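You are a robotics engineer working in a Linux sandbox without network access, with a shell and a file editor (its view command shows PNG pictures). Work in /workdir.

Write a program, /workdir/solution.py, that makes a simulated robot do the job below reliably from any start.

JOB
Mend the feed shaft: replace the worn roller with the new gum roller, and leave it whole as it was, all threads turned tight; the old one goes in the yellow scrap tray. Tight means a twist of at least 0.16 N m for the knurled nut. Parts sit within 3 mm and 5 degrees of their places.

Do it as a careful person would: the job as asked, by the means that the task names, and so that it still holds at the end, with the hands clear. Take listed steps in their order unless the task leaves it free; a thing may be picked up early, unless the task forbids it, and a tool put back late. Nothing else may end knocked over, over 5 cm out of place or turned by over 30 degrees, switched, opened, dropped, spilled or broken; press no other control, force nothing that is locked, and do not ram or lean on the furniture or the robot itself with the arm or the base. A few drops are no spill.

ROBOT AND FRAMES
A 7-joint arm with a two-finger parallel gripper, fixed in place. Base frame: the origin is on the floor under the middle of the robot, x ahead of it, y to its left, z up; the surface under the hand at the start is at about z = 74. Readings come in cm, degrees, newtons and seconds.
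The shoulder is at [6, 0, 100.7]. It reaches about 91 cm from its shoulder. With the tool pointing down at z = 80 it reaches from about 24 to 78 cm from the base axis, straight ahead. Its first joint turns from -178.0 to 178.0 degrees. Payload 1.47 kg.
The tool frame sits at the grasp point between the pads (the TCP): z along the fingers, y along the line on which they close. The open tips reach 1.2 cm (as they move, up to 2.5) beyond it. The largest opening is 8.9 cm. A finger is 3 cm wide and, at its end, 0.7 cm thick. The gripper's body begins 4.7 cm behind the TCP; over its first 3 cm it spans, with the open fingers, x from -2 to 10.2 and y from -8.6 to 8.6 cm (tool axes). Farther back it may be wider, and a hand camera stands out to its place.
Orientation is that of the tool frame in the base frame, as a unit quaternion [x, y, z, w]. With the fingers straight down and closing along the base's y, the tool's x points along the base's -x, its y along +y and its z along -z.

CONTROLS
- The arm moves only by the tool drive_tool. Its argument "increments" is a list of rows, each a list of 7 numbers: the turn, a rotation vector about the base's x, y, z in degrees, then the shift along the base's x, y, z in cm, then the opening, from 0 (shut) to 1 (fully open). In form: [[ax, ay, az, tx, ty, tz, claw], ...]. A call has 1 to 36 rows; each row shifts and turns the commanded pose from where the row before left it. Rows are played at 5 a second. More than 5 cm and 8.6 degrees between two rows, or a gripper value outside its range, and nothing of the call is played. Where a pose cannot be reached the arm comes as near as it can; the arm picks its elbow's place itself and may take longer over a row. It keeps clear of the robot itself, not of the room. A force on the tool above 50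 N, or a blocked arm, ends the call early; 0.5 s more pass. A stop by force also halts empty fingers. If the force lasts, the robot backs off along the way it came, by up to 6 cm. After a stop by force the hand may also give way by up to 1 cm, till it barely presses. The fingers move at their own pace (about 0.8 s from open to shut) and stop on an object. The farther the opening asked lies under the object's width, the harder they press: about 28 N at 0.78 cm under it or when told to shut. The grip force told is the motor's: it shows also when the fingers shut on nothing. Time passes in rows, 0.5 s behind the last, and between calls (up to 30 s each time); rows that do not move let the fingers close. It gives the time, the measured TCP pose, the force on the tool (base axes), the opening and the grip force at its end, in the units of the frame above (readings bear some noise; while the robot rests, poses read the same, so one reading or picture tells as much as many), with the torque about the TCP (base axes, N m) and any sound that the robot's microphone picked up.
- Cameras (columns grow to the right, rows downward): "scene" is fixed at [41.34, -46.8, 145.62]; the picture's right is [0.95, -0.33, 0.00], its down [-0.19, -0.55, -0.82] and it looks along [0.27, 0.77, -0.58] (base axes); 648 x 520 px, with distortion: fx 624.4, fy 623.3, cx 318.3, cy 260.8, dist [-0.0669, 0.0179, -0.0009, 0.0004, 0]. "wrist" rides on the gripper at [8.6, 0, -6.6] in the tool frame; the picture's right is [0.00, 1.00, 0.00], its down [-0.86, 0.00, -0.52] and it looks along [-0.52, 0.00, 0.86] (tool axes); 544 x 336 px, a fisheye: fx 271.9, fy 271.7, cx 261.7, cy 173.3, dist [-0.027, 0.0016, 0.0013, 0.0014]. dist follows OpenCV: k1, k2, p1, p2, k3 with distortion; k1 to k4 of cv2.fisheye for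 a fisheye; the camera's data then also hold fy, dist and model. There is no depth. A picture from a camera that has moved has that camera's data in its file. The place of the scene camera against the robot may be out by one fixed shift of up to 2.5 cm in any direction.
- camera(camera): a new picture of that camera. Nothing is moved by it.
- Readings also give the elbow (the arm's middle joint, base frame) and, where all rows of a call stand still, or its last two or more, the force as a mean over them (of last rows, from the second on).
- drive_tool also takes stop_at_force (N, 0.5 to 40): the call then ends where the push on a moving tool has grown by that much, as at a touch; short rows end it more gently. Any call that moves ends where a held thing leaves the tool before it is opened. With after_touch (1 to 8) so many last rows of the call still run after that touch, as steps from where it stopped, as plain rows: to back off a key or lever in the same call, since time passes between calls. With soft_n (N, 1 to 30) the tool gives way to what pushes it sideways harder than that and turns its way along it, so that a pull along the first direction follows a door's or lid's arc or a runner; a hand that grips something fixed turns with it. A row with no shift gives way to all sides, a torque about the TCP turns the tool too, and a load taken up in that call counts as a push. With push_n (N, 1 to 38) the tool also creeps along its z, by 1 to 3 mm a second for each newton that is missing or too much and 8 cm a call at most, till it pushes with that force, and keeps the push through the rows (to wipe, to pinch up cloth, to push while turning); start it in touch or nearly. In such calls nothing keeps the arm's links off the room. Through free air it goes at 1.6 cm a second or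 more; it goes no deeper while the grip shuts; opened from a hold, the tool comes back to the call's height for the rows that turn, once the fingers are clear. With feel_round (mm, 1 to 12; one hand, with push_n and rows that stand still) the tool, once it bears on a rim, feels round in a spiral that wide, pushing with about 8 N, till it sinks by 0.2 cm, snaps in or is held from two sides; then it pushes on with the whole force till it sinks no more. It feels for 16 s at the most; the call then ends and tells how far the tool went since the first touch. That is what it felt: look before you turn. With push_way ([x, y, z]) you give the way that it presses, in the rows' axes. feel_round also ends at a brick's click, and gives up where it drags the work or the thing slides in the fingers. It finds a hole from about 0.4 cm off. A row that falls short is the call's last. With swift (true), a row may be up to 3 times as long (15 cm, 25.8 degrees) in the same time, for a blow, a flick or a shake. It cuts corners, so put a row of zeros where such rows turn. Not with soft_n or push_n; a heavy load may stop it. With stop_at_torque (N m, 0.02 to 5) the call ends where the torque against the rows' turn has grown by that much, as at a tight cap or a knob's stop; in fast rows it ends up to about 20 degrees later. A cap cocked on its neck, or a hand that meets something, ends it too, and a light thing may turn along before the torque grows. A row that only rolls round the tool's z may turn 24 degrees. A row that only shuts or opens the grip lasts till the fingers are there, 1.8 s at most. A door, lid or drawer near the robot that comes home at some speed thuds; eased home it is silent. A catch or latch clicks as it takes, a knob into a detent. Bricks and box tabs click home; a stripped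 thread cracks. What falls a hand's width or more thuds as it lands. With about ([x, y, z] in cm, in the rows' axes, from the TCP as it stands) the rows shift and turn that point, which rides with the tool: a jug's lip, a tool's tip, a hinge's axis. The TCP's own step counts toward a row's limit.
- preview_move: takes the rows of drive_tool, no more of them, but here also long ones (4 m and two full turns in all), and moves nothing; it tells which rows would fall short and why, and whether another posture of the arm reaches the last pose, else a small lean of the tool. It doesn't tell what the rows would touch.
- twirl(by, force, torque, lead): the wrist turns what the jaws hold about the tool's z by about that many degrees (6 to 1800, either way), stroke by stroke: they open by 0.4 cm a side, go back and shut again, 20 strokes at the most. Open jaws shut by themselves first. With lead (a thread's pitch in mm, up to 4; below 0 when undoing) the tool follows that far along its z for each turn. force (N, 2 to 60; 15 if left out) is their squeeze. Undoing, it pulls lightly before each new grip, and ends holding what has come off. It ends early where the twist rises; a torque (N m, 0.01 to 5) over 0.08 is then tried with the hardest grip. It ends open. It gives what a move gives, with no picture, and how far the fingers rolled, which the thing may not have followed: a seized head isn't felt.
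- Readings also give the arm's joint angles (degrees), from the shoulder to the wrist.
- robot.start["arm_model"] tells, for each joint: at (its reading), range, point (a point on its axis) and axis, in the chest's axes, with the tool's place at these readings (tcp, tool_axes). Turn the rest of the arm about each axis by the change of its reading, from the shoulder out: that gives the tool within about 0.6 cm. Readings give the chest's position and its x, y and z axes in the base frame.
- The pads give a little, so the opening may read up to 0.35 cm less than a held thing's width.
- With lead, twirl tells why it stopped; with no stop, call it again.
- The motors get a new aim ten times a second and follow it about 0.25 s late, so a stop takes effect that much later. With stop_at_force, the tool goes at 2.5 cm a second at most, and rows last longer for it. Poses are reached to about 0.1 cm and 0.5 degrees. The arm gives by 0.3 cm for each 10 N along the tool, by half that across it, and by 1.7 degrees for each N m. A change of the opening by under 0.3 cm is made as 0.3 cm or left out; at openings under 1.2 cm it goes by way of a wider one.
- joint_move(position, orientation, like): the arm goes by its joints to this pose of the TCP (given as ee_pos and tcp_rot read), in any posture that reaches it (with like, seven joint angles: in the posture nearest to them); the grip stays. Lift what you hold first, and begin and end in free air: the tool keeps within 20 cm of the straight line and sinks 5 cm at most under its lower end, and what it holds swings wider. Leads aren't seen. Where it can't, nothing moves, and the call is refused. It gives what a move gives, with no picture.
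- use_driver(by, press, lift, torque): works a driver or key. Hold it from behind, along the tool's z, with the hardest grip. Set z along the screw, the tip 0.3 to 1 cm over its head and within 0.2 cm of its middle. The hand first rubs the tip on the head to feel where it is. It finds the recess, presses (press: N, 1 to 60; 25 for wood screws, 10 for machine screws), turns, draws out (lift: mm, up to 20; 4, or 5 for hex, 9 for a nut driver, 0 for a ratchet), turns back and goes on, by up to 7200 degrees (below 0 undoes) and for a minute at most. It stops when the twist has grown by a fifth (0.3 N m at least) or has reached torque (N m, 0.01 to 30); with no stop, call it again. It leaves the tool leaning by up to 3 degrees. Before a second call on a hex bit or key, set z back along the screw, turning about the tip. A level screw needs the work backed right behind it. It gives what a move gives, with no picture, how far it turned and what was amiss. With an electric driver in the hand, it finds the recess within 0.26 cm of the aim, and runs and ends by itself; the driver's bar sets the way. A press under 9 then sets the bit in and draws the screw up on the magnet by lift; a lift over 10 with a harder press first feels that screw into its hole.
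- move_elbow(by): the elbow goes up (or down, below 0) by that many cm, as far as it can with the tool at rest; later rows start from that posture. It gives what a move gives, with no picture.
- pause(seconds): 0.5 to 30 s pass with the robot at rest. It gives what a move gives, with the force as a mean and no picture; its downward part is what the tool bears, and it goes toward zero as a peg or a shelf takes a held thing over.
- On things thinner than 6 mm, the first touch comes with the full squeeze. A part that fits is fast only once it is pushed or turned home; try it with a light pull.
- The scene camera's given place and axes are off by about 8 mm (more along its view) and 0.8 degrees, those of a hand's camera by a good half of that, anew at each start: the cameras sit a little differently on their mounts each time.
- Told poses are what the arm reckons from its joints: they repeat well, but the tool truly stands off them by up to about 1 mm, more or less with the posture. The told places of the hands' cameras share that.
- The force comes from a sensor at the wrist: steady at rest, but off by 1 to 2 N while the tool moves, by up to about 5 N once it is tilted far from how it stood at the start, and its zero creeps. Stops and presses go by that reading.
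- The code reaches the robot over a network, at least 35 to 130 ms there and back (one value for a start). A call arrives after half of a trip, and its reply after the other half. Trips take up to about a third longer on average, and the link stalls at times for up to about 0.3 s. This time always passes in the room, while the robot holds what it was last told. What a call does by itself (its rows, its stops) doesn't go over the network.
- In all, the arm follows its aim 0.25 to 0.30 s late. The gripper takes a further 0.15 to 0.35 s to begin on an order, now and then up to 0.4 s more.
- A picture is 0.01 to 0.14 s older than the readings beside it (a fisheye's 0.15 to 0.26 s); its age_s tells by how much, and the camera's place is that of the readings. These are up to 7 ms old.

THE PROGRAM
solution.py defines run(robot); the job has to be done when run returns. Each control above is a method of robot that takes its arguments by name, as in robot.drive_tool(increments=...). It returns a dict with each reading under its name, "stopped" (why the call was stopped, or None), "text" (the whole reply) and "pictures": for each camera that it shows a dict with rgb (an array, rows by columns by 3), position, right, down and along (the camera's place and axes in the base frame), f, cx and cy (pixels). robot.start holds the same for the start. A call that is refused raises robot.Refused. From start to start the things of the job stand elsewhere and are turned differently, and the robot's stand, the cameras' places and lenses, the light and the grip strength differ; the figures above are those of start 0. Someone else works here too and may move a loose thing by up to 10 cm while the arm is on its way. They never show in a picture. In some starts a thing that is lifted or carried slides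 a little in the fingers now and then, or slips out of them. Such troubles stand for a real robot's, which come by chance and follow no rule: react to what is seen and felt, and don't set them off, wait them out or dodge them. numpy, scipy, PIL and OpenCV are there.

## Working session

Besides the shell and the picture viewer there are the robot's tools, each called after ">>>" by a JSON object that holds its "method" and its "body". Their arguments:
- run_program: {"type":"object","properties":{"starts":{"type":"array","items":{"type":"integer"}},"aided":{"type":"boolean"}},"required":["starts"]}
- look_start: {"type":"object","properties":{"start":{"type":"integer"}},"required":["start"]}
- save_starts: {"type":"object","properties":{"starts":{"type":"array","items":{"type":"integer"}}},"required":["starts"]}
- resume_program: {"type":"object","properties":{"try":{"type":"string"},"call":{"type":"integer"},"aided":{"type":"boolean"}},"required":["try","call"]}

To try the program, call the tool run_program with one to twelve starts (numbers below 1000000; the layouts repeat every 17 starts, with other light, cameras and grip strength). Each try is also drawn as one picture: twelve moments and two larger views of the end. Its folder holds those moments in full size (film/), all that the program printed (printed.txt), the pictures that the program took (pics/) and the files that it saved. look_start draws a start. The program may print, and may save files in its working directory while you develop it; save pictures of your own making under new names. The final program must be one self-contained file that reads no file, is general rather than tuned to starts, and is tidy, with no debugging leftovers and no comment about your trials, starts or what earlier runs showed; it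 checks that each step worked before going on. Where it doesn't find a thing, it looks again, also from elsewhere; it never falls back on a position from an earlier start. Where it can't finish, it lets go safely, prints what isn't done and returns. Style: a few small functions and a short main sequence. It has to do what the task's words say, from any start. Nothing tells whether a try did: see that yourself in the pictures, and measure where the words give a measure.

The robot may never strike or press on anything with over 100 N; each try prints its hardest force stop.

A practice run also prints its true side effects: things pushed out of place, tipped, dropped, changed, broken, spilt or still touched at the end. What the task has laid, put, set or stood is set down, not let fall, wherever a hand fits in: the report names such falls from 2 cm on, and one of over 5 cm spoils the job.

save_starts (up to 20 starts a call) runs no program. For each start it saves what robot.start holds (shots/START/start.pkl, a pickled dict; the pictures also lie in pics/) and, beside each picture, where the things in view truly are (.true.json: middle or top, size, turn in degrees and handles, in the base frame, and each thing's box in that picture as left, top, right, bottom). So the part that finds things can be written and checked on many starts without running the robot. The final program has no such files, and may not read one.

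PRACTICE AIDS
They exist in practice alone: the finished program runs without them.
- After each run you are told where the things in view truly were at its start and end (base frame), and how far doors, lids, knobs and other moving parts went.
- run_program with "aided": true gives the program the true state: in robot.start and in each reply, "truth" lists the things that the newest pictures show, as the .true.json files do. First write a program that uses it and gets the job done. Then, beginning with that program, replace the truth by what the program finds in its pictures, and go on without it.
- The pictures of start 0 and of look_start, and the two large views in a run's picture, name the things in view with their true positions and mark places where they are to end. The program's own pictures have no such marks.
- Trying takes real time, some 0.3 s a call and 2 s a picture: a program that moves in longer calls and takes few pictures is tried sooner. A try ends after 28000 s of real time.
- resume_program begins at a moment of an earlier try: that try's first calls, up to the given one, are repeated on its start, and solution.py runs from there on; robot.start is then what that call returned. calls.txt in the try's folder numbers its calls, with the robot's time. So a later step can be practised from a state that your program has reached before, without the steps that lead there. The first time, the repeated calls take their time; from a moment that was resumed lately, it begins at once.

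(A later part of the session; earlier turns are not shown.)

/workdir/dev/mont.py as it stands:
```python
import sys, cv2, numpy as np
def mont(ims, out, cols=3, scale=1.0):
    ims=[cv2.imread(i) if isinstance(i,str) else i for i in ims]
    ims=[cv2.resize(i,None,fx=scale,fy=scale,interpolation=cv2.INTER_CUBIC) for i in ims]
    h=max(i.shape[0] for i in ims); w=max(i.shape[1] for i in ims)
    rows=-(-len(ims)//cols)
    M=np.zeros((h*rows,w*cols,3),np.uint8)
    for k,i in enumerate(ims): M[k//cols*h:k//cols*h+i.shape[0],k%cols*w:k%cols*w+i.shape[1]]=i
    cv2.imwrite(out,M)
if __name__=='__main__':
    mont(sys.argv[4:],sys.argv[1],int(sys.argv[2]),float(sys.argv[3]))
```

```bash
cd /workdir; cat solution.py; ls runs/009_start5; cat runs/009_start5/printed.txt | head -80
```

```text
import numpy as np, pickle, cv2, time
from scipy.spatial.transform import Rotation as Rot

def tool_rot(az, tilt=0.0):
    return Rot.from_euler('z', az, degrees=True) * Rot.from_euler('y', 180 - tilt, degrees=True)
def tip(w):
    s = (w / 2 - 0.894) / 5.5
    return 1.2 + 5.5 * np.sqrt(1 - s * s) - 4.204
UP = np.array([0, 0, 1.])
class Arm:
    def __init__(s, robot):
        s.r = robot; s.last = robot.start; s.claw = 1.0; s.log = []; s.sync(); s.t0 = time.time()
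    def sync(s): s.cp, s.cR = s.p, s.R
    @property
    def p(s): return np.array(s.last['ee_pos'], float)
    @property
    def R(s): return Rot.from_quat(s.last['tcp_rot'])
    def note(s, tag, r):
        if 'ee_pos' in r: s.last = r
        e = (s.R * s.cR.inv()).as_rotvec(degrees=True)
        print(f"{tag}|{r.get('time')} p{r.get('ee_pos')} e{np.round(s.p - s.cp, 2).tolist()} {np.round(e, 1).tolist()} F{r.get('mean force', r.get('wrist_force'))} T{r.get('torque')} w{r.get('gripper_width')} ff{r.get('finger_force')}", (r.get('stopped') or '')[:STOPLEN], {k: v for k, v in r.items() if k not in KNOWN and not k.startswith('stopped')} or '')
        return r
    def drive(s, rows, tag, **kw):
        rows = [[float(x) for x in a] for a in rows]
        r = s.r.drive_tool(increments=rows, **kw)
        for a in rows:
            s.cp = s.cp + a[3:6]; s.cR = Rot.from_rotvec(a[:3], degrees=True) * s.cR
        s.note(tag, r)
        if r['stopped'] or 'soft_n' in kw or 'push_n' in kw: s.sync()
        elif np.linalg.norm(r['wrist_force']) < 2: s.cp = (s.cp + s.p) / 2
        return r
    def go(s, p, R=None, claw=None, step=4.5, astep=8.0, tag='go', still=0, **kw):
        if claw is not None: s.claw = claw
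        d = np.array(p, float) - s.cp
        w = np.zeros(3) if R is None else (R * s.cR.inv()).as_rotvec(degrees=True)
        n = int(max(1, np.ceil(np.linalg.norm(d) / step), np.ceil(np.linalg.norm(w) / astep)))
        rows = [list(w / n) + list(d / n) + [s.claw]] * n + [[0] * 6 + [s.claw]] * still
        while rows:
            r = s.drive(rows[:36], tag, **kw); rows = rows[36:]
            if r['stopped']: break
        return r
    def grip(s, claw, n=1, **kw):
        s.claw = claw
        return s.drive([[0, 0, 0, 0, 0, 0, claw]] * n, 'grip', **kw)
    def pic(s, name, cam='wrist', show=None):
        r = s.r.camera(camera=cam)
        s.log.append(dict(name=name, cam=cam, pic=r['pictures'][cam], p=s.p, q=s.R.as_quat(), w=s.last['gripper_width'], truth=r.get('truth')))
        for t in r.get('truth', []):
            if t['name'] == show: print('   TRUTH', name, t['centre'], 'tilt', t['tilt'])
        return r['pictures'][cam]
    def save(s):
        pickle.dump(s.log, open('log.pkl', 'wb'))
KNOWN = {'stopped', 'text', 'time', 'ee_pos', 'tcp_rot', 'wrist_force', 'torque', 'gripper_width', 'finger_force', 'joint angles', 'elbow', "joints allow a turn about the tool's z of", 'chest position', 'chest axes', 'truth', 'pictures', 'mean force'}
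# name: dia, height, seat, tilt, x0, h
PARTS = {'nut': (3.2, 1.4, 91.3, 0, 0, 0.2, 'knurled nut'), 'timing': (4.2, 2.0, 89.2, 0, 0, 0.2, 'timing pulley'), 'bearing': (3.2, 1.1, 88.1, 0, 0, 0.2, 'shaft bearing'),
         'gum': (4.6, 2.8, 85.3, 0, 0, 1.0, 'gum roller'), 'groove': (3.7, 1.8, 83.5, 35, 1.0, 0.5, 'grooved pulley'), 'worn': (4.6, 2.8, 80.7, 35, 0.3, 1.0, 'worn roller'), 'new': (4.6, 2.8, 80.7, 35, 0.3, 1.0, 'gum roller')}
def pose(name, xy, z, az=0):
    D, H, seat, t, x0, h, _ = PARTS[name]
    R = tool_rot(az, t)
    return np.array([xy[0], xy[1], z + h]) - R.apply([x0, 0, tip(D)]), R
STOPLEN = 45
def loose(truth):
    for t in truth or []:
        if t['name'] == 'gum roller' and not 86 < t['centre'][2] < 87.4: return t
def run(robot):
    a = Arm(robot)
    T = robot.start['truth']
    S = np.array([t for t in T if t['name'] == 'knurled nut'][0]['centre'][:2])
    az = np.degrees(np.arctan2(S[1], S[0])); u = S / np.linalg.norm(S)
    a.go([*(S - 18 * u), 115], tool_rot(az, -15), still=1); a.pic('survey')
    a.go([*(S - 4 * u), 104], tool_rot(az), still=1); a.pic('far')
    a.go([*S, 97], tool_rot(az), still=1); a.pic('near')
    a.go([*S, 93.95], claw=0.54, still=1); a.pic('around')
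    a.grip(0, 3); a.pic('grip'); a.grip(0.54)
    a.go([*S, 99], claw=1)
    N = np.array(loose(T)['centre'][:2]); n = 'gum'
    for k in range(3):
        a.go(*pose(n, N, 96 if k == 0 else 84, az), claw=0.72)
        a.go(*pose(n, N, 79, az), still=1); a.pic('look')
        t = loose(a.log[-1]['truth']); print('roller', N, t and (t['centre'], t['tilt']))
        if t is None or t['tilt'] > 10: break
        if np.linalg.norm(N - t['centre'][:2]) > 1: a.go(*pose(n, N, 96, az)); N = np.array(t['centre'][:2]); a.go(*pose(n, N, 96, az))
        N = np.array(t['centre'][:2])
        a.go(*pose(n, N, 76, az))
        a.go(*pose(n, N, 74, az), stop_at_force=6, still=1, tag='reach'); a.grip(0, 2); a.pic('gripped')
        N2 = S - 16 * u + np.array([u[1], -u[0]]) * (12 if k % 2 else 2)
        for tag, xy, z in (('c1', N, 80), ('c2', N, 96), ('c3', N2, 96), ('c4', N2, 76)):
            a.go(*pose(n, xy, z, az), still=1, tag=tag)
            if tag in ('c2', 'c4') or a.last['gripper_width'] < 4:
                a.pic(tag); t = loose(a.log[-1]['truth'])
                print('    in hand', t and (np.round(a.R.inv().apply(np.array(t['centre']) - a.p), 2), t['tilt'], t['centre']))
            if a.last['gripper_width'] < 4: break
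        if a.last['gripper_width'] < 4:
            a.go([*a.cp[:2], 100], claw=1, still=5); a.pic('lost'); a.pic('lost', 'scene'); t = loose(a.log[-1]['truth']); print('LOST', t)
            if not t: break
            N = np.array(t['centre'][:2]); a.go(*pose(n, N, 96, az)); continue
        a.go(*pose(n, N2, 73.5, az), stop_at_force=3, step=0.25, tag='down'); a.grip(0.72); N = N2
    a.save()
calls.txt
film
film.png
log.pkl
pics
printed.txt
solution.py
go|1.6 p[48.74, -14.83, 115.03] e[-0.03, -0.05, 0.03] [0.1, -0.0, 0.4] F[0.1, 0.5, 0.1] T[-0.05, 0.04, 0.03] w8.88 ff0.0  
go|3.3 p[62.21, -18.81, 103.99] e[0.04, 0.03, -0.01] [0.2, -0.1, 0.1] F[0.3, 0.5, -0.3] T[-0.06, 0.04, 0.0] w8.88 ff0.0  
go|4.6 p[65.97, -20.02, 96.95] e[-0.03, -0.02, -0.05] [0.2, -0.1, 0.1] F[0.1, 0.4, -0.1] T[-0.06, 0.02, -0.01] w8.88 ff0.0  
go|6.2 p[65.94, -20.01, 94.0] e[-0.06, -0.01, 0.05] [0.1, -0.1, 0.2] F[0.0, 0.5, 0.0] T[-0.07, 0.0, 0.0] w4.75 ff0.1  
grip|7.9 p[65.96, -19.97, 94.02] e[-0.01, 0.04, 0.05] [0.1, -0.1, 0.2] F[0.18, 1.13, 0.29] T[-0.04, 0.01, 0.01] w3.17 ff28.1  
grip|9.2 p[65.95, -19.98, 94.01] e[-0.02, 0.01, 0.01] [0.1, -0.1, 0.2] F[0.19, 0.86, 0.14] T[-0.07, 0.02, 0.0] w4.75 ff0.1  
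go|10.7 p[65.98, -20.0, 99.04] e[-0.02, 0.0, 0.04] [0.1, -0.2, 0.1] F[0.1, 0.5, -0.1] T[-0.05, 0.02, -0.01] w8.84 ff0.1  
go|13.1 p[53.36, -37.81, 99.22] e[0.16, 0.09, -0.09] [0.1, -0.2, 0.2] F[0.3, 0.3, 0.1] T[-0.03, 0.05, 0.0] w6.37 ff0.1  
go|15.5 p[53.2, -37.97, 82.37] e[-0.0, -0.07, 0.06] [0.1, -0.4, 0.1] F[0.3, 0.3, 0.0] T[-0.04, 0.05, 0.0] w6.37 ff0.0  
roller [ 53.2 -37.9] ([50.2, -42.6, 75.4], 0)
go|17.0 p[53.14, -37.9, 99.29] e[-0.06, 0.0, -0.02] [-0.0, -0.2, 0.1] F[0.3, 0.5, -0.6] T[-0.05, 0.05, 0.01] w6.37 ff0.1  
go|17.8 p[52.25, -39.26, 99.38] e[2.05, 3.34, 0.07] [-0.1, -0.3, 0.2] F[-0.2, 0.0, -0.7] T[0.02, 0.0, 0.01] w6.37 ff0.1  {'out of reach, approached as far as the arm can': 'row 1 (row 1: joint 1 at its end (1 is at the shoulder); short by 1.2 cm and 0.0 degrees)'}
go|19.6 p[51.28, -40.95, 79.27] e[1.08, 1.65, -0.04] [0.1, -0.2, 0.1] F[0.2, 0.4, -0.1] T[-0.05, 0.03, 0.01] w6.37 ff0.1  
reach|21.2 p[50.9, -41.78, 78.27] e[0.7, 0.82, 0.96] [-0.7, -0.4, 0.1] F[0.1, 0.3, 1.3] T[-0.05, 0.06, 0.0] w6.37 ff0.2 stopped in row 2: the force on the tool chang 
grip|22.8 p[50.9, -42.0, 78.92] e[0.0, -0.22, 0.65] [-0.6, 0.3, -0.2] F[-0.83, -0.21, 6.5] T[-0.19, 0.13, -0.04] w3.46 ff28.0  
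c1|24.1 p[50.21, -42.56, 83.25] e[0.01, 0.04, -0.06] [0.2, 0.1, -0.2] F[0.3, 0.2, -0.8] T[-0.03, 0.05, 0.01] w3.46 ff27.4  
    in hand (array([ 0.47, -0.52,  3.45]), 4, [49.6, -42.9, 79.8])
go|25.5 p[50.31, -42.47, 84.86] e[0.11, 0.11, -15.14] [0.1, -0.1, 0.3] F[0.0, 0.2, -0.3] T[-0.02, 0.01, 0.01] w8.84 ff0.1  {'out of reach, approached as far as the arm can': 'row 1 (row 1: joint 1 at its end (1 is at the shoulder); short by 2.6 cm and 0.0 degrees)'}
LOST {'name': 'gum roller', 'centre': [49.6, -43.1, 75.4], 'size': [4.6, 4.6, 2.8], 'yaw': 47.0, 'tilt': 0, 'foot_top_z': [74.0, 76.8]}
go|26.5 p[50.31, -42.44, 85.95] e[0.71, 0.66, -13.36] [0.1, -0.2, 0.8] F[0.0, 0.3, -0.1] T[-0.04, 0.01, 0.01] w8.84 ff0.1  {'out of reach, approached as far as the arm can': 'row 1 (row 1: joint 1 at its end (1 is at the shoulder); short by 2.3 cm and 0.0 degrees)'}
go|27.6 p[49.96, -42.8, 80.72] e[0.36, 0.3, -6.59] [0.1, -0.2, 0.8] F[0.1, 0.3, 0.0] T[-0.03, 0.03, 0.01] w6.44 ff0.0  
go|28.6 p[49.81, -42.92, 79.02] e[0.21, 0.18, -3.29] [0.1, -0.2, 0.8] F[0.0, 0.5, -0.1] T[-0.06, 0.01, 0.0] w6.44 ff0.1  
roller [ 49.6 -43.1] ([49.6, -43.1, 75.4], 0)
go|29.5 p[49.65, -43.02, 77.7] e[0.05, 0.08, -1.61] [0.1, -0.2, 0.8] F[-0.2, 0.2, -0.2] T[-0.03, -0.01, 0.0] w6.44 ff0.1  
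reach|30.8 p[49.65, -43.07, 76.45] e[0.05, 0.03, -0.86] [0.1, -0.2, 0.8] F[0.2, 0.5, -0.1] T[-0.06, 0.04, 0.01] w6.44 ff0.0  
grip|32.9 p[49.64, -43.07, 76.45] e[0.02, 0.02, -0.43] [0.1, -0.2, 0.8] F[0.14, 0.48, 0.04] T[-0.06, 0.04, 0.0] w4.55 ff27.0  
c1|34.0 p[49.77, -42.91, 81.88] e[0.17, 0.19, -1.43] [0.1, -0.2, 0.8] F[0.2, 0.8, -0.9] T[-0.1, 0.03, 0.01] w4.55 ff27.5  {'out of reach, approached as far as the arm can': 'row 2 (row 2: joint 1 at its end (1 is at the shoulder); short by 1.1 cm and 0.0 degrees)'}
c2|34.8 p[49.84, -42.82, 84.25] e[0.24, 0.28, -15.06] [-0.4, -0.1, 1.2] F[-0.2, 0.2, 0.0] T[-0.02, -0.02, 0.0] w4.55 ff27.8  {'out of reach, approached as far as the arm can': 'row 1 (row 1: joint 1 at its end (1 is at the shoulder); short by 2.0 cm and 0.0 degrees)'}
    in hand (array([ 0.02, -0.08,  1.05]), 0, [49.8, -42.9, 83.2])
c3|36.5 p[47.31, -26.63, 91.77] e[0.1, 0.21, -7.54] [-0.4, -0.1, 1.2] F[0.1, 0.2, -0.9] T[-0.04, 0.01, -0.01] w4.55 ff26.9  
c4|38.1 p[47.42, -26.86, 76.37] e[0.21, -0.02, -2.94] [-0.1, -0.2, 1.2] F[-2.3, 5.2, 18.5] T[0.24, 0.23, 0.0] w4.55 ff27.7  
    in hand (array([ 0.11, -0.07,  0.97]), 0, [47.3, -26.9, 75.4])
down|39.2 p[47.35, -26.87, 76.39] e[0.14, -0.03, -0.42] [-0.0, -0.1, 1.1] F[0.0, 0.6, 1.7] T[-0.01, 0.02, 0.0] w4.55 ff28.0 stopped in row 2: the force on the tool chang 
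grip|40.5 p[47.26, -26.82, 76.38] e[-0.09, 0.05, -0.01] [0.0, 0.0, 0.0] F[0.2, 0.3, 0.35] T[-0.06, 0.01, 0.01] w6.37 ff0.0  
go|41.8 p[47.21, -26.9, 87.29] e[0.0, -0.06, -0.02] [-0.2, -0.1, 0.2] F[0.6, 0.2, -0.1] T[-0.02, 0.09, 0.0] w6.37 ff0.1  
go|43.0 p[47.19, -26.79, 82.27] e[-0.02, 0.05, -0.04] [-0.2, -0.1, 0.1] F[0.0, 0.8, 0.2] T[-0.11, 0.01, -0.01] w6.37 ff0.1  
roller [ 47.20752079 -26.84417453] ([47.2, -26.8, 75.4], 0)
go|43.9 p[47.13, -26.81, 79.33] e[-0.07, -0.01, 0.02] [-0.2, 0.0, 0.1] F[0.2, 0.1, 0.2] T[-0.01, 0.06, 0.0] w6.37 ff0.0  
reach|45.5 p[47.19, -26.76, 77.27] e[-0.01, 0.04, -0.04] [-0.2, -0.1, 0.2] F[0.2, 0.4, -0.2] T[-0.05, 0.04, 0.01] w6.37 ff0.0  
grip|47.6 p[47.18, -26.77, 77.29] e[-0.02, 0.01, -0.0] [-0.2, -0.1, 0.1] F[0.17, 0.36, -0.07] T[-0.06, 0.05, 0.0] w4.59 ff28.2  
c1|48.9 p[47.22, -26.8, 83.36] e[0.02, 0.0, 0.05] [-0.2, 0.0, 0.1] F[0.0, 0.2, -0.5] T[-0.04, 0.0, 0.0] w4.59 ff27.3  
c2|50.5 p[47.2, -26.82, 99.35] e[-0.0, -0.02, 0.04] [-0.2, -0.1, 0.1] F[0.1, 0.6, -0.8] T[-0.08, 0.04, 0.0] w4.59 ff27.3  
    in hand (array([-0.02, -0.07,  1.95]), 1, [47.2, -26.9, 97.4])
c3|52.0 p[50.19, -17.22, 99.25] e[0.08, 0.05, -0.06] [-0.2, 0.0, 0.2] F[0.2, 0.4, -0.6] T[-0.05, 0.04, 0.0] w4.59 ff27.7  
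c4|53.8 p[50.08, -17.31, 79.27] e[-0.03, -0.04, -0.04] [-0.2, -0.1, 0.1] F[0.0, 0.4, -0.7] T[-0.05, 0.01, 0.01] w4.59 ff27.8  
    in hand (array([-0.04, -0.07,  1.87]), 0, [50.1, -17.4, 77.4])
down|56.5 p[50.15, -17.29, 77.31] e[0.04, -0.02, 0.5] [-0.2, -0.1, 0.1] F[0.2, 0.7, 0.5] T[-0.07, 0.04, 0.01] w4.59 ff27.2 stopped in row 10: the force on the tool chan 
grip|57.7 p[50.15, -17.28, 77.3] e[0.0, 0.01, -0.01] [0.0, 0.0, 0.0] F[0.11, 0.42, 0.1] T[-0.05, 0.02, 0.01] w6.4 ff0.1  
```

```bash
cd /workdir; python3 - <<'E'
import pickle, numpy as np
s=pickle.load(open('shots/0/start.pkl','rb'))
print(s.keys())
print(s['text'])
import pprint; pprint.pprint(s['arm_model'])
for k,v in s['pictures'].items(): print(k,{a:(b if a!='rgb' else b.shape) for a,b in v.items()})
for i in range(17):
    s=pickle.load(open(f'shots/{i}/start.pkl','rb'))
    print(i,s['ee_pos'],s['tcp_rot'],s['joint angles'],s['elbow'],s['chest position'])
E
cat runs/009_start5/calls.txt | head -20; cat summ.py
```

```text
dict_keys(['stopped', 'text', 'time', 'ee_pos', 'tcp_rot', 'wrist_force', 'torque', 'gripper_width', 'finger_force', 'joint angles', 'elbow', 'chest position', 'chest axes', 'pictures', 'arm_model'])
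time: 0.0
ee_pos: [40.12, 3.77, 118.16]
tcp_rot: [0.0, 1.0, 0.0, 0.0]
wrist_force: [0.0, 0.0, 0.0]
torque: [0.0, 0.0, 0.0]
gripper_width: 8.88
finger_force: 0.2
joint angles: [64.0, -30.8, -37.2, 101.8, -18.5, 102.9, -153.3]
elbow: [3.81, -11.71, 128.0]
chest position: [-0.0, -0.01, 100.7]
chest axes: [[1.0, 0.0, 0.0], [0.0, 1.0, 0.0], [0.0, 0.0, 1.0]]
{'at': [64.01, -30.82, -37.16, 101.82, -18.54, 102.93, -153.32],
 'axis': [[0.0, 0.0, 1.0],
          [-0.8989, 0.4382, 0.0],
          [-0.2245, -0.4605, 0.8588],
          [-0.489, 0.8155, 0.3095],
          [0.871, 0.4373, 0.2237],
          [-0.4486, 0.8937, -0.0004],
          [0.0002, -0.0003, -1.0]],
 'point': [[6.0, 0.0, 0.0],
           [6.0, 0.0, 0.0],
           [-0.58, -13.49, 25.16],
           [3.85, -11.65, 27.31],
           [33.31, 0.39, 42.13],
           [33.31, 0.39, 42.13],
           [40.11, 3.8, 32.43]],
 'range': [[-175.0, 175.0],
           [-116.0, 118.0],
           [-175.0, 175.0],
           [-3.0, 181.0],
           [-175.0, 175.0],
           [-95.0, 178.0],
           [-175.0, 175.0]],
 'slides': [False, False, False, False, False, False, False],
 'tcp': [40.11, 3.79, 17.45],
 'tool_axes': [[-1.0, 0.0003, -0.0002],
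               [0.0003, 1.0, -0.0003],
               [0.0002, -0.0003, -1.0]]}
scene {'position': array([ 41.34, -46.8 , 145.62]), 'right': array([ 0.9455, -0.3256,  0.    ]), 'down': array([-0.1885, -0.5475, -0.8153]), 'along': array([ 0.2655,  0.7709, -0.579 ]), 'f': 624.4, 'cx': 318.3, 'cy': 260.8, 'fy': 623.3, 'dist': array([-0.0669,  0.0179, -0.0009,  0.0004,  0.    ]), 'model': 'radial', 'age_s': 0.099, 'rgb': (520, 648, 3)}
wrist {'position': array([ 31.41,   3.71, 124.69]), 'right': array([-0.e+00,  1.e+00, -2.e-04]), 'down': array([8.562e-01, 1.000e-04, 5.166e-01]), 'along': array([ 5.166e-01, -3.000e-04, -8.562e-01]), 'f': 271.9, 'cx': 261.7, 'cy': 173.3, 'fy': 271.7, 'dist': array([-0.027 ,  0.0016,  0.0013,  0.0014]), 'model': 'fisheye', 'age_s': 0.201, 'rgb': (336, 544, 3)}
0 [40.12, 3.77, 118.16] [0.0, 1.0, 0.0, 0.0] [64.0, -30.8, -37.2, 101.8, -18.5, 102.9, -153.3] [3.81, -11.71, 128.0] [-0.0, -0.01, 100.7]
1 [28.94, -20.95, 117.7] [0.0, 1.0, 0.001, 0.0] [-37.7, -27.8, -3.1, 108.2, -1.4, 99.6, 139.3] [-1.3, 5.29, 129.08] [-0.01, -0.01, 100.69]
2 [30.59, 21.05, 117.99] [0.0, 1.0, 0.0, 0.001] [47.0, -25.4, -4.3, 105.9, -1.9, 99.4, -137.2] [0.9, -6.0, 129.4] [0.0, 0.01, 100.72]
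3 [26.27, -35.21, 111.2] [0.0, 1.0, 0.0, 0.0] [-59.0, -13.3, -0.9, 107.2, -0.2, 86.2, 120.1] [5.1, 1.42, 130.41] [-0.01, 0.01, 100.69]
4 [36.5, -28.42, 110.45] [0.0, 1.0, 0.0, 0.0] [-33.0, -11.6, -8.7, 106.6, -1.8, 84.9, 138.6] [4.91, -0.21, 130.4] [-0.01, -0.01, 100.7]
5 [39.13, 0.02, 113.02] [0.001, 1.0, 0.0, 0.0] [-78.1, -49.6, 43.5, 112.9, 32.9, 104.9, 143.0] [5.4, 20.2, 122.59] [0.0, -0.0, 100.69]
6 [39.07, -2.43, 112.54] [0.0, 1.0, 0.0, 0.001] [-79.9, -48.4, 43.3, 114.0, 31.8, 103.1, 140.2] [6.1, 19.7, 123.0] [-0.01, -0.01, 100.7]
7 [10.71, -36.31, 119.58] [0.0, 1.0, 0.001, 0.0] [-82.5, -16.3, -0.1, 95.6, 0.0, 100.7, 97.5] [5.59, 3.11, 130.31] [0.02, -0.0, 100.7]
8 [37.73, -10.35, 115.11] [-0.001, 1.0, -0.002, -0.001] [-84.6, -39.9, 40.2, 109.3, 24.9, 102.0, 133.9] [7.92, 16.01, 125.79] [0.0, -0.0, 100.69]
9 [39.89, -5.06, 117.82] [0.0, 1.0, 0.0, 0.0] [-90.6, -44.0, 44.7, 100.9, 31.3, 110.4, 136.8] [9.9, 17.62, 124.39] [-0.02, 0.02, 100.68]
10 [31.78, -3.66, 120.39] [0.001, 1.0, 0.001, 0.0] [-86.6, -52.0, 31.6, 104.8, 28.3, 119.6, 129.1] [7.49, 20.48, 122.32] [-0.01, 0.0, 100.71]
11 [30.27, 10.57, 115.65] [-0.001, 1.0, 0.001, 0.001] [61.5, -42.0, -20.6, 117.6, -14.0, 102.1, -137.2] [-0.0, -14.92, 125.79] [0.01, 0.0, 100.69]
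12 [41.75, 17.71, 114.14] [0.0, 1.0, 0.0, -0.001] [79.9, -20.0, -42.2, 102.1, -13.2, 92.9, -141.2] [8.38, -6.88, 129.6] [0.02, -0.01, 100.7]
13 [43.22, 0.02, 120.59] [0.0, 1.0, 0.0, 0.0] [79.8, -31.6, -50.3, 90.4, -25.3, 109.2, -154.8] [7.81, -13.0, 127.4] [0.01, 0.01, 100.69]
14 [37.78, -26.73, 118.25] [0.0, 1.0, 0.0, 0.0] [-32.8, -8.1, -6.4, 90.0, -0.9, 98.1, 140.7] [6.59, -1.1, 130.39] [0.0, 0.01, 100.71]
15 [29.12, 13.33, 117.1] [0.001, 1.0, 0.0, 0.0] [57.5, -38.2, -15.3, 114.5, -9.7, 102.6, -136.7] [-0.4, -12.7, 126.79] [-0.01, -0.01, 100.7]
16 [29.11, 26.36, 120.77] [0.0, 1.0, 0.0, 0.001] [48.5, -18.3, 0.2, 95.2, 0.0, 103.0, -131.3] [3.22, -3.11, 130.2] [0.01, -0.01, 100.7]
1 1.6 s drive_tool
2 1.7 s camera
3 3.3 s drive_tool
4 3.4 s camera
5 4.6 s drive_tool
6 4.7 s camera
7 6.2 s drive_tool
8 6.3 s camera
9 7.9 s drive_tool
10 8.0 s camera
11 9.2 s drive_tool
12 10.7 s drive_tool
13 13.1 s drive_tool
14 15.5 s drive_tool
15 15.6 s camera
16 17.0 s drive_tool
17 17.8 s drive_tool
18 19.6 s drive_tool
19 21.2 s drive_tool
20 22.8 s drive_tool
import json,pickle
for s in range(17):
    d=pickle.load(open(f'shots/{s}/start.pkl','rb'))
    print('==',s,d['ee_pos'],d['tcp_rot'],d['pictures']['scene']['position'],d['pictures']['scene']['along'], d['chest position'])
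    th={}
    for c in('scene','wrist'):
        for t in json.load(open(f'shots/{s}/pics/000_{c}.true.json'))['things']:
            th[(t['name'],tuple(t.get('centre',t.get('top'))))]=t
    for k,t in sorted(th.items(),key=lambda kv:kv[0][1][2]):
        print('   ',k,t['size'],t['yaw'],t.get('foot_top_z'))
```

View /workdir/start0/pics/000_scene.png

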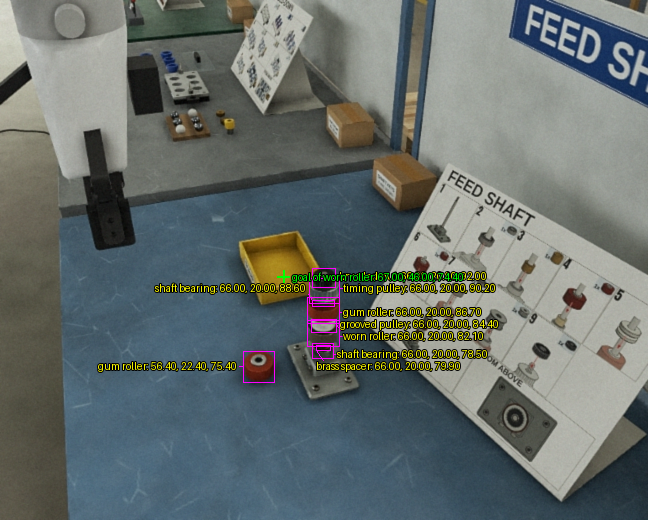

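View /workdir/runs/009_start5/film.png

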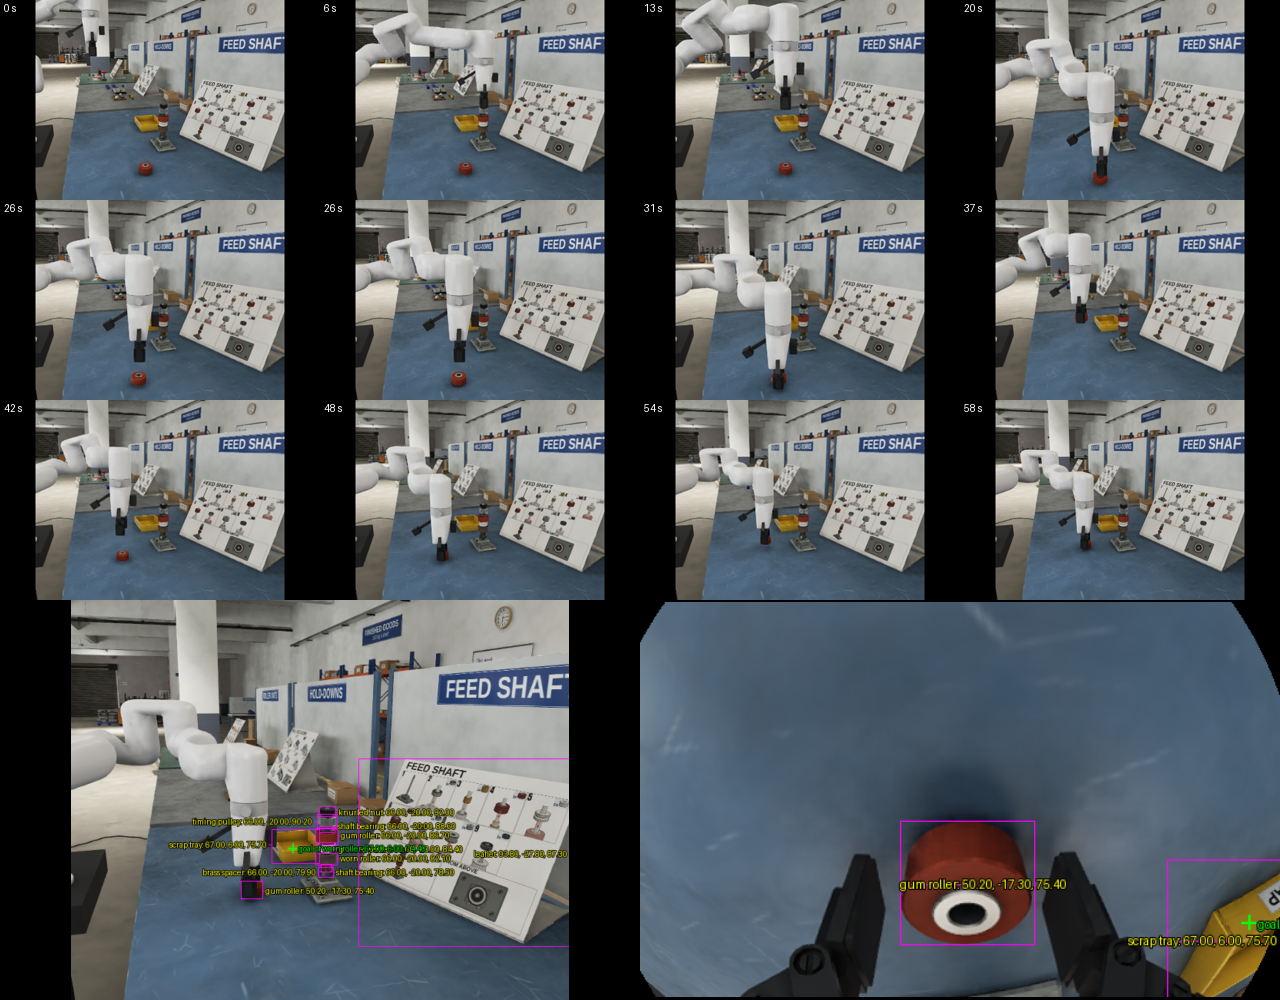

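```bash
cd /workdir; python3 - <<'E'
import pickle, numpy as np, sys
sys.path.insert(0,'dev')
from mont import mont
L=pickle.load(open('runs/005_start0/log.pkl','rb'))
print([e['name'] for e in L])
ims=[e['pic']['rgb'][100:336,130:400,::-1].copy() for e in L if e['name'].endswith(('_held','_tab'))]
mont(ims,'pics/m1.png',4,1.6)
L=pickle.load(open('runs/009_start3/log.pkl','rb'))
print([e['name'] for e in L])
ims=[]
for s in (3,4,6,12):
    L=pickle.load(open(f'runs/009_start{s}/log.pkl','rb'))
    ims+=[e['pic']['rgb'][:,:,::-1].copy() for e in L[:3]]
mont(ims,'pics/m2.png',3,1.0)
E
python3 summ.py | grep -E "==|knurled|75.4|tray|leaflet" | cut -c1-110 | awk '{printf "%s%s", ($1=="=="?"\n":" | "), $0}' | sed 's/  */ /g; s/\[4.6, 4.6, 2.8\]//; s/\[3.2, 3.2, 1.4\][^|]*//; s/\[74.0, [0-9.]*\]//g' | cut -c1-400
```

```text
['nut_held', 'nut_low', 'nut_rel', 'nut_tab', 'timing_above', 'timing_around', 'timing_grip', 'timing_held', 'timing_low', 'timing_rel', 'timing_tab', 'bearing_above', 'bearing_around', 'bearing_grip', 'bearing_held', 'bearing_low', 'bearing_rel', 'bearing_tab', 'gum_above', 'gum_around', 'gum_grip', 'gum_held', 'gum_low', 'gum_rel', 'gum_tab', 'groove_above', 'groove_around', 'groove_grip', 'groove_held', 'groove_low', 'groove_rel', 'groove_tab', 'worn_above', 'worn_around', 'worn_grip', 'worn_held', 'worn_low', 'worn_rel', 'worn_tab']
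['survey', 'far', 'near', 'around', 'grip', 'look', 'gripped', 'c2', 'c4', 'look', 'gripped', 'c2', 'c4', 'look', 'gripped', 'c2', 'c4']

== 0 [40.12, 3.77, 118.16] [0.0, 1.0, 0.0, 0.0] [ 41.34 -46.8 145.62] [ 0.2655 0.7709 -0.579 ] [-0.0, -0.01, | ('yellow scrap tray', (67.0, 46.0, 74.4)) [14.8, 10.8] -90.0 None | ('gum roller', (56.4, 22.4, 75.4))  -96.0  | ('knurled nut', (66.0, 20.0, 92.0)) 
== 1 [28.94, -20.95, 117.7] [0.0, 1.0, 0.001, 0.0] [ 19.48 89.95 173.73] [ 0.3072 -0.6899 -0.6555] [-0.01, -0 | ('yellow scrap tray', (62.0, 26.0, 74.4)) [14.8, 10.8] -90.0 None | ('gum roller', (69.4, 10.5, 75.4))  -114.0  | ('knurled nut', (61.0, 0.0, 92.0)) 
== 2 [30.59, 21.05, 117.99] [0.0, 1.0, 0.0, 0.001] [ 36.14 85.2 175.62] [ 0.2348 -0.6894 -0.6853] [0.0, 0.01 | ('yellow scrap tray', (67.0, 21.0, 74.4)) [14.8, 10.8] -90.0 None | ('gum roller', (65.6, -17.5, 75.4))  -48.0  | ('knurled nut', (66.0, -5.0, 92.0)) 
== 3 [26.27, -35.21, 111.2] [0.0, 1.0, 0.0, 0.0] [ 58.86 32.38 138.63] [-0.2326 -0.8377 -0.4942] [-0.01, 0.01 | ('yellow scrap tray', (62.2, -32.5, 74.4)) [14.8, 10.8] -135.0 None | ('gum roller', (31.1, -42.4, 75.4))  149.0  | ('knurled nut', (43.1, -50.2, 92.0)) 
== 4 [36.5, -28.42, 110.45] [0.0, 1.0, 0.0, 0.0] [ 49.05 52.29 141.77] [ 0.1622 -0.7902 -0.5909] [-0.01, -0.0 | ('yellow scrap tray', (67.0, 6.0, 74.4)) [14.8, 10.8] -90.0 None | ('gum roller', (57.8, -35.4, 75.4))  129.0  | ('knurled nut', (66.0, -20.0, 92.0)) 
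== 5 [39.13, 0.02, 113.02] [0.001, 1.0, 0.0, 0.0] [ 35.7 -99.04 114.27] [ 0.322 0.9173 -0.2344] [0.0, -0.0, | ('yellow scrap tray', (67.0, 6.0, 74.4)) [14.8, 10.8] -90.0 None | ('gum roller', (53.2, -37.9, 75.4))  67.0  | ('knurled nut', (66.0, -20.0, 92.0)) 
== 6 [39.07, -2.43, 112.54] [0.0, 1.0, 0.0, 0.001] [ 92.13 59.03 153.33] [-0.3569 -0.7895 -0.4993] [-0.01, -0 | ('yellow scrap tray', (69.3, -25.4, 74.4)) [14.8, 10.8] -135.0 None | ('gum roller', (37.2, -47.7, 75.4))  174.0  | ('knurled nut', (50.2, -43.1, 92.0)) 
== 7 [10.71, -36.31, 119.58] [0.0, 1.0, 0.001, 0.0] [ 70. 58.21 164.48] [-0.2547 -0.7719 -0.5825] [0.02, -0 | ('yellow scrap tray', (62.2, -25.4, 74.4)) [14.8, 10.8] -135.0 None | ('gum roller', (54.6, -46.3, 75.4))  -142.0  | ('knurled nut', (43.2, -43.1, 92.0)) 
== 8 [37.73, -10.35, 115.11] [-0.001, 1.0, -0.002, -0.001] [ 19.31 92.22 167.94] [ 0.3797 -0.7076 -0.5959] [0 | ('yellow scrap tray', (72.0, 26.0, 74.4)) [14.8, 10.8] -90.0 None | ('gum roller', (81.1, -5.7, 75.4))  -70.0  | ('knurled nut', (71.0, 0.0, 92.0)) 
== 9 [39.89, -5.06, 117.82] [0.0, 1.0, 0.0, 0.0] [ 69.73 24.3 149.03] [-0.3216 -0.6926 -0.6456] [-0.02, 0.02 | ('yellow scrap tray', (62.2, -25.4, 74.4)) [14.8, 10.8] -135.0 None | ('gum roller', (30.8, -38.5, 75.4))  -90.0  | ('knurled nut', (43.2, -43.1, 92.0)) 
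== 10 [31.78, -3.66, 120.39] [0.001, 1.0, 0.001, 0.0] [ 8.07 68.63 123.37] [ 0.5799 -0.7479 -0.323 ] [-0.01, | ('yellow scrap tray', (67.0, 26.0, 74.4)) [14.8, 10.8] -90.0 None | ('gum roller', (62.6, -11.4, 75.4))  -11.0  | ('knurled nut', (66.0, 0.0, 92.0)) 
== 11 [30.27, 10.57, 115.65] [-0.001, 1.0, 0.001, 0.001] [ 14.41 72.54 163.78] [ 0.4454 -0.6918 -0.5684] [0.0 | ('yellow scrap tray', (67.0, 6.0, 74.4)) [14.8, 10.8] -90.0 None | ('gum roller', (66.5, -42.2, 75.4))  -125.0  | ('knurled nut', (66.0, -20.0, 92.0)) 
== 12 [41.75, 17.71, 114.14] [0.0, 1.0, 0.0, -0.001] [-28.08 65.62 111.01] [ 0.9168 -0.3483 -0.1954] [0.02, - | ('yellow scrap tray', (43.1, 58.7, 74.4)) [14.8, 10.8] -45.0 None | ('gum roller', (52.4, 26.0, 75.4))  166.0  | ('knurled nut', (60.8, 39.6, 92.0)) 
== 13 [43.22, 0.02, 120.59] [0.0, 1.0, 0.0, 0.0] [ 76.88 35.08 140.47] [-0.347 -0.7509 -0.5619] [0.01, 0.01, | ('yellow scrap tray', (69.3, -18.4, 74.4)) [14.8, 10.8] -135.0 None | ('gum roller', (36.0, -41.1, 75.4))  61.0  | ('knurled nut', (50.2, -36.0, 92.0)) 
== 14 [37.78, -26.73, 118.25] [0.0, 1.0, 0.0, 0.0] [-10.57 85.7 158.3 ] [ 0.5313 -0.6643 -0.5257] [0.0, 0.01 | ('yellow scrap tray', (62.0, 31.0, 74.4)) [14.8, 10.8] -90.0 None | ('gum roller', (53.9, -8.9, 75.4))  -28.0  | ('knurled nut', (61.0, 5.0, 92.0)) 
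== 15 [29.12, 13.33, 117.1] [0.001, 1.0, 0.0, 0.0] [ 12.79 -91.66 166.38] [ 0.4417 0.6903 -0.573 ] [-0.01, -0 | ('yellow scrap tray', (72.0, 21.0, 74.4)) [14.8, 10.8] -90.0 None | ('gum roller', (57.5, -15.6, 75.4))  -48.0  | ('knurled nut', (71.0, -5.0, 92.0)) 
== 16 [29.11, 26.36, 120.77] [0.0, 1.0, 0.0, 0.001] [ 18.71 84.36 150.29] [ 0.4345 -0.6384 -0.6354] [0.01, -0 | ('yellow scrap tray', (62.0, 51.0, 74.4)) [14.8, 10.8] -90.0 None | ('gum roller', (62.8, 7.5, 75.4))  -132.0  | ('knurled nut', (61.0, 25.0, 92.0)) 
```

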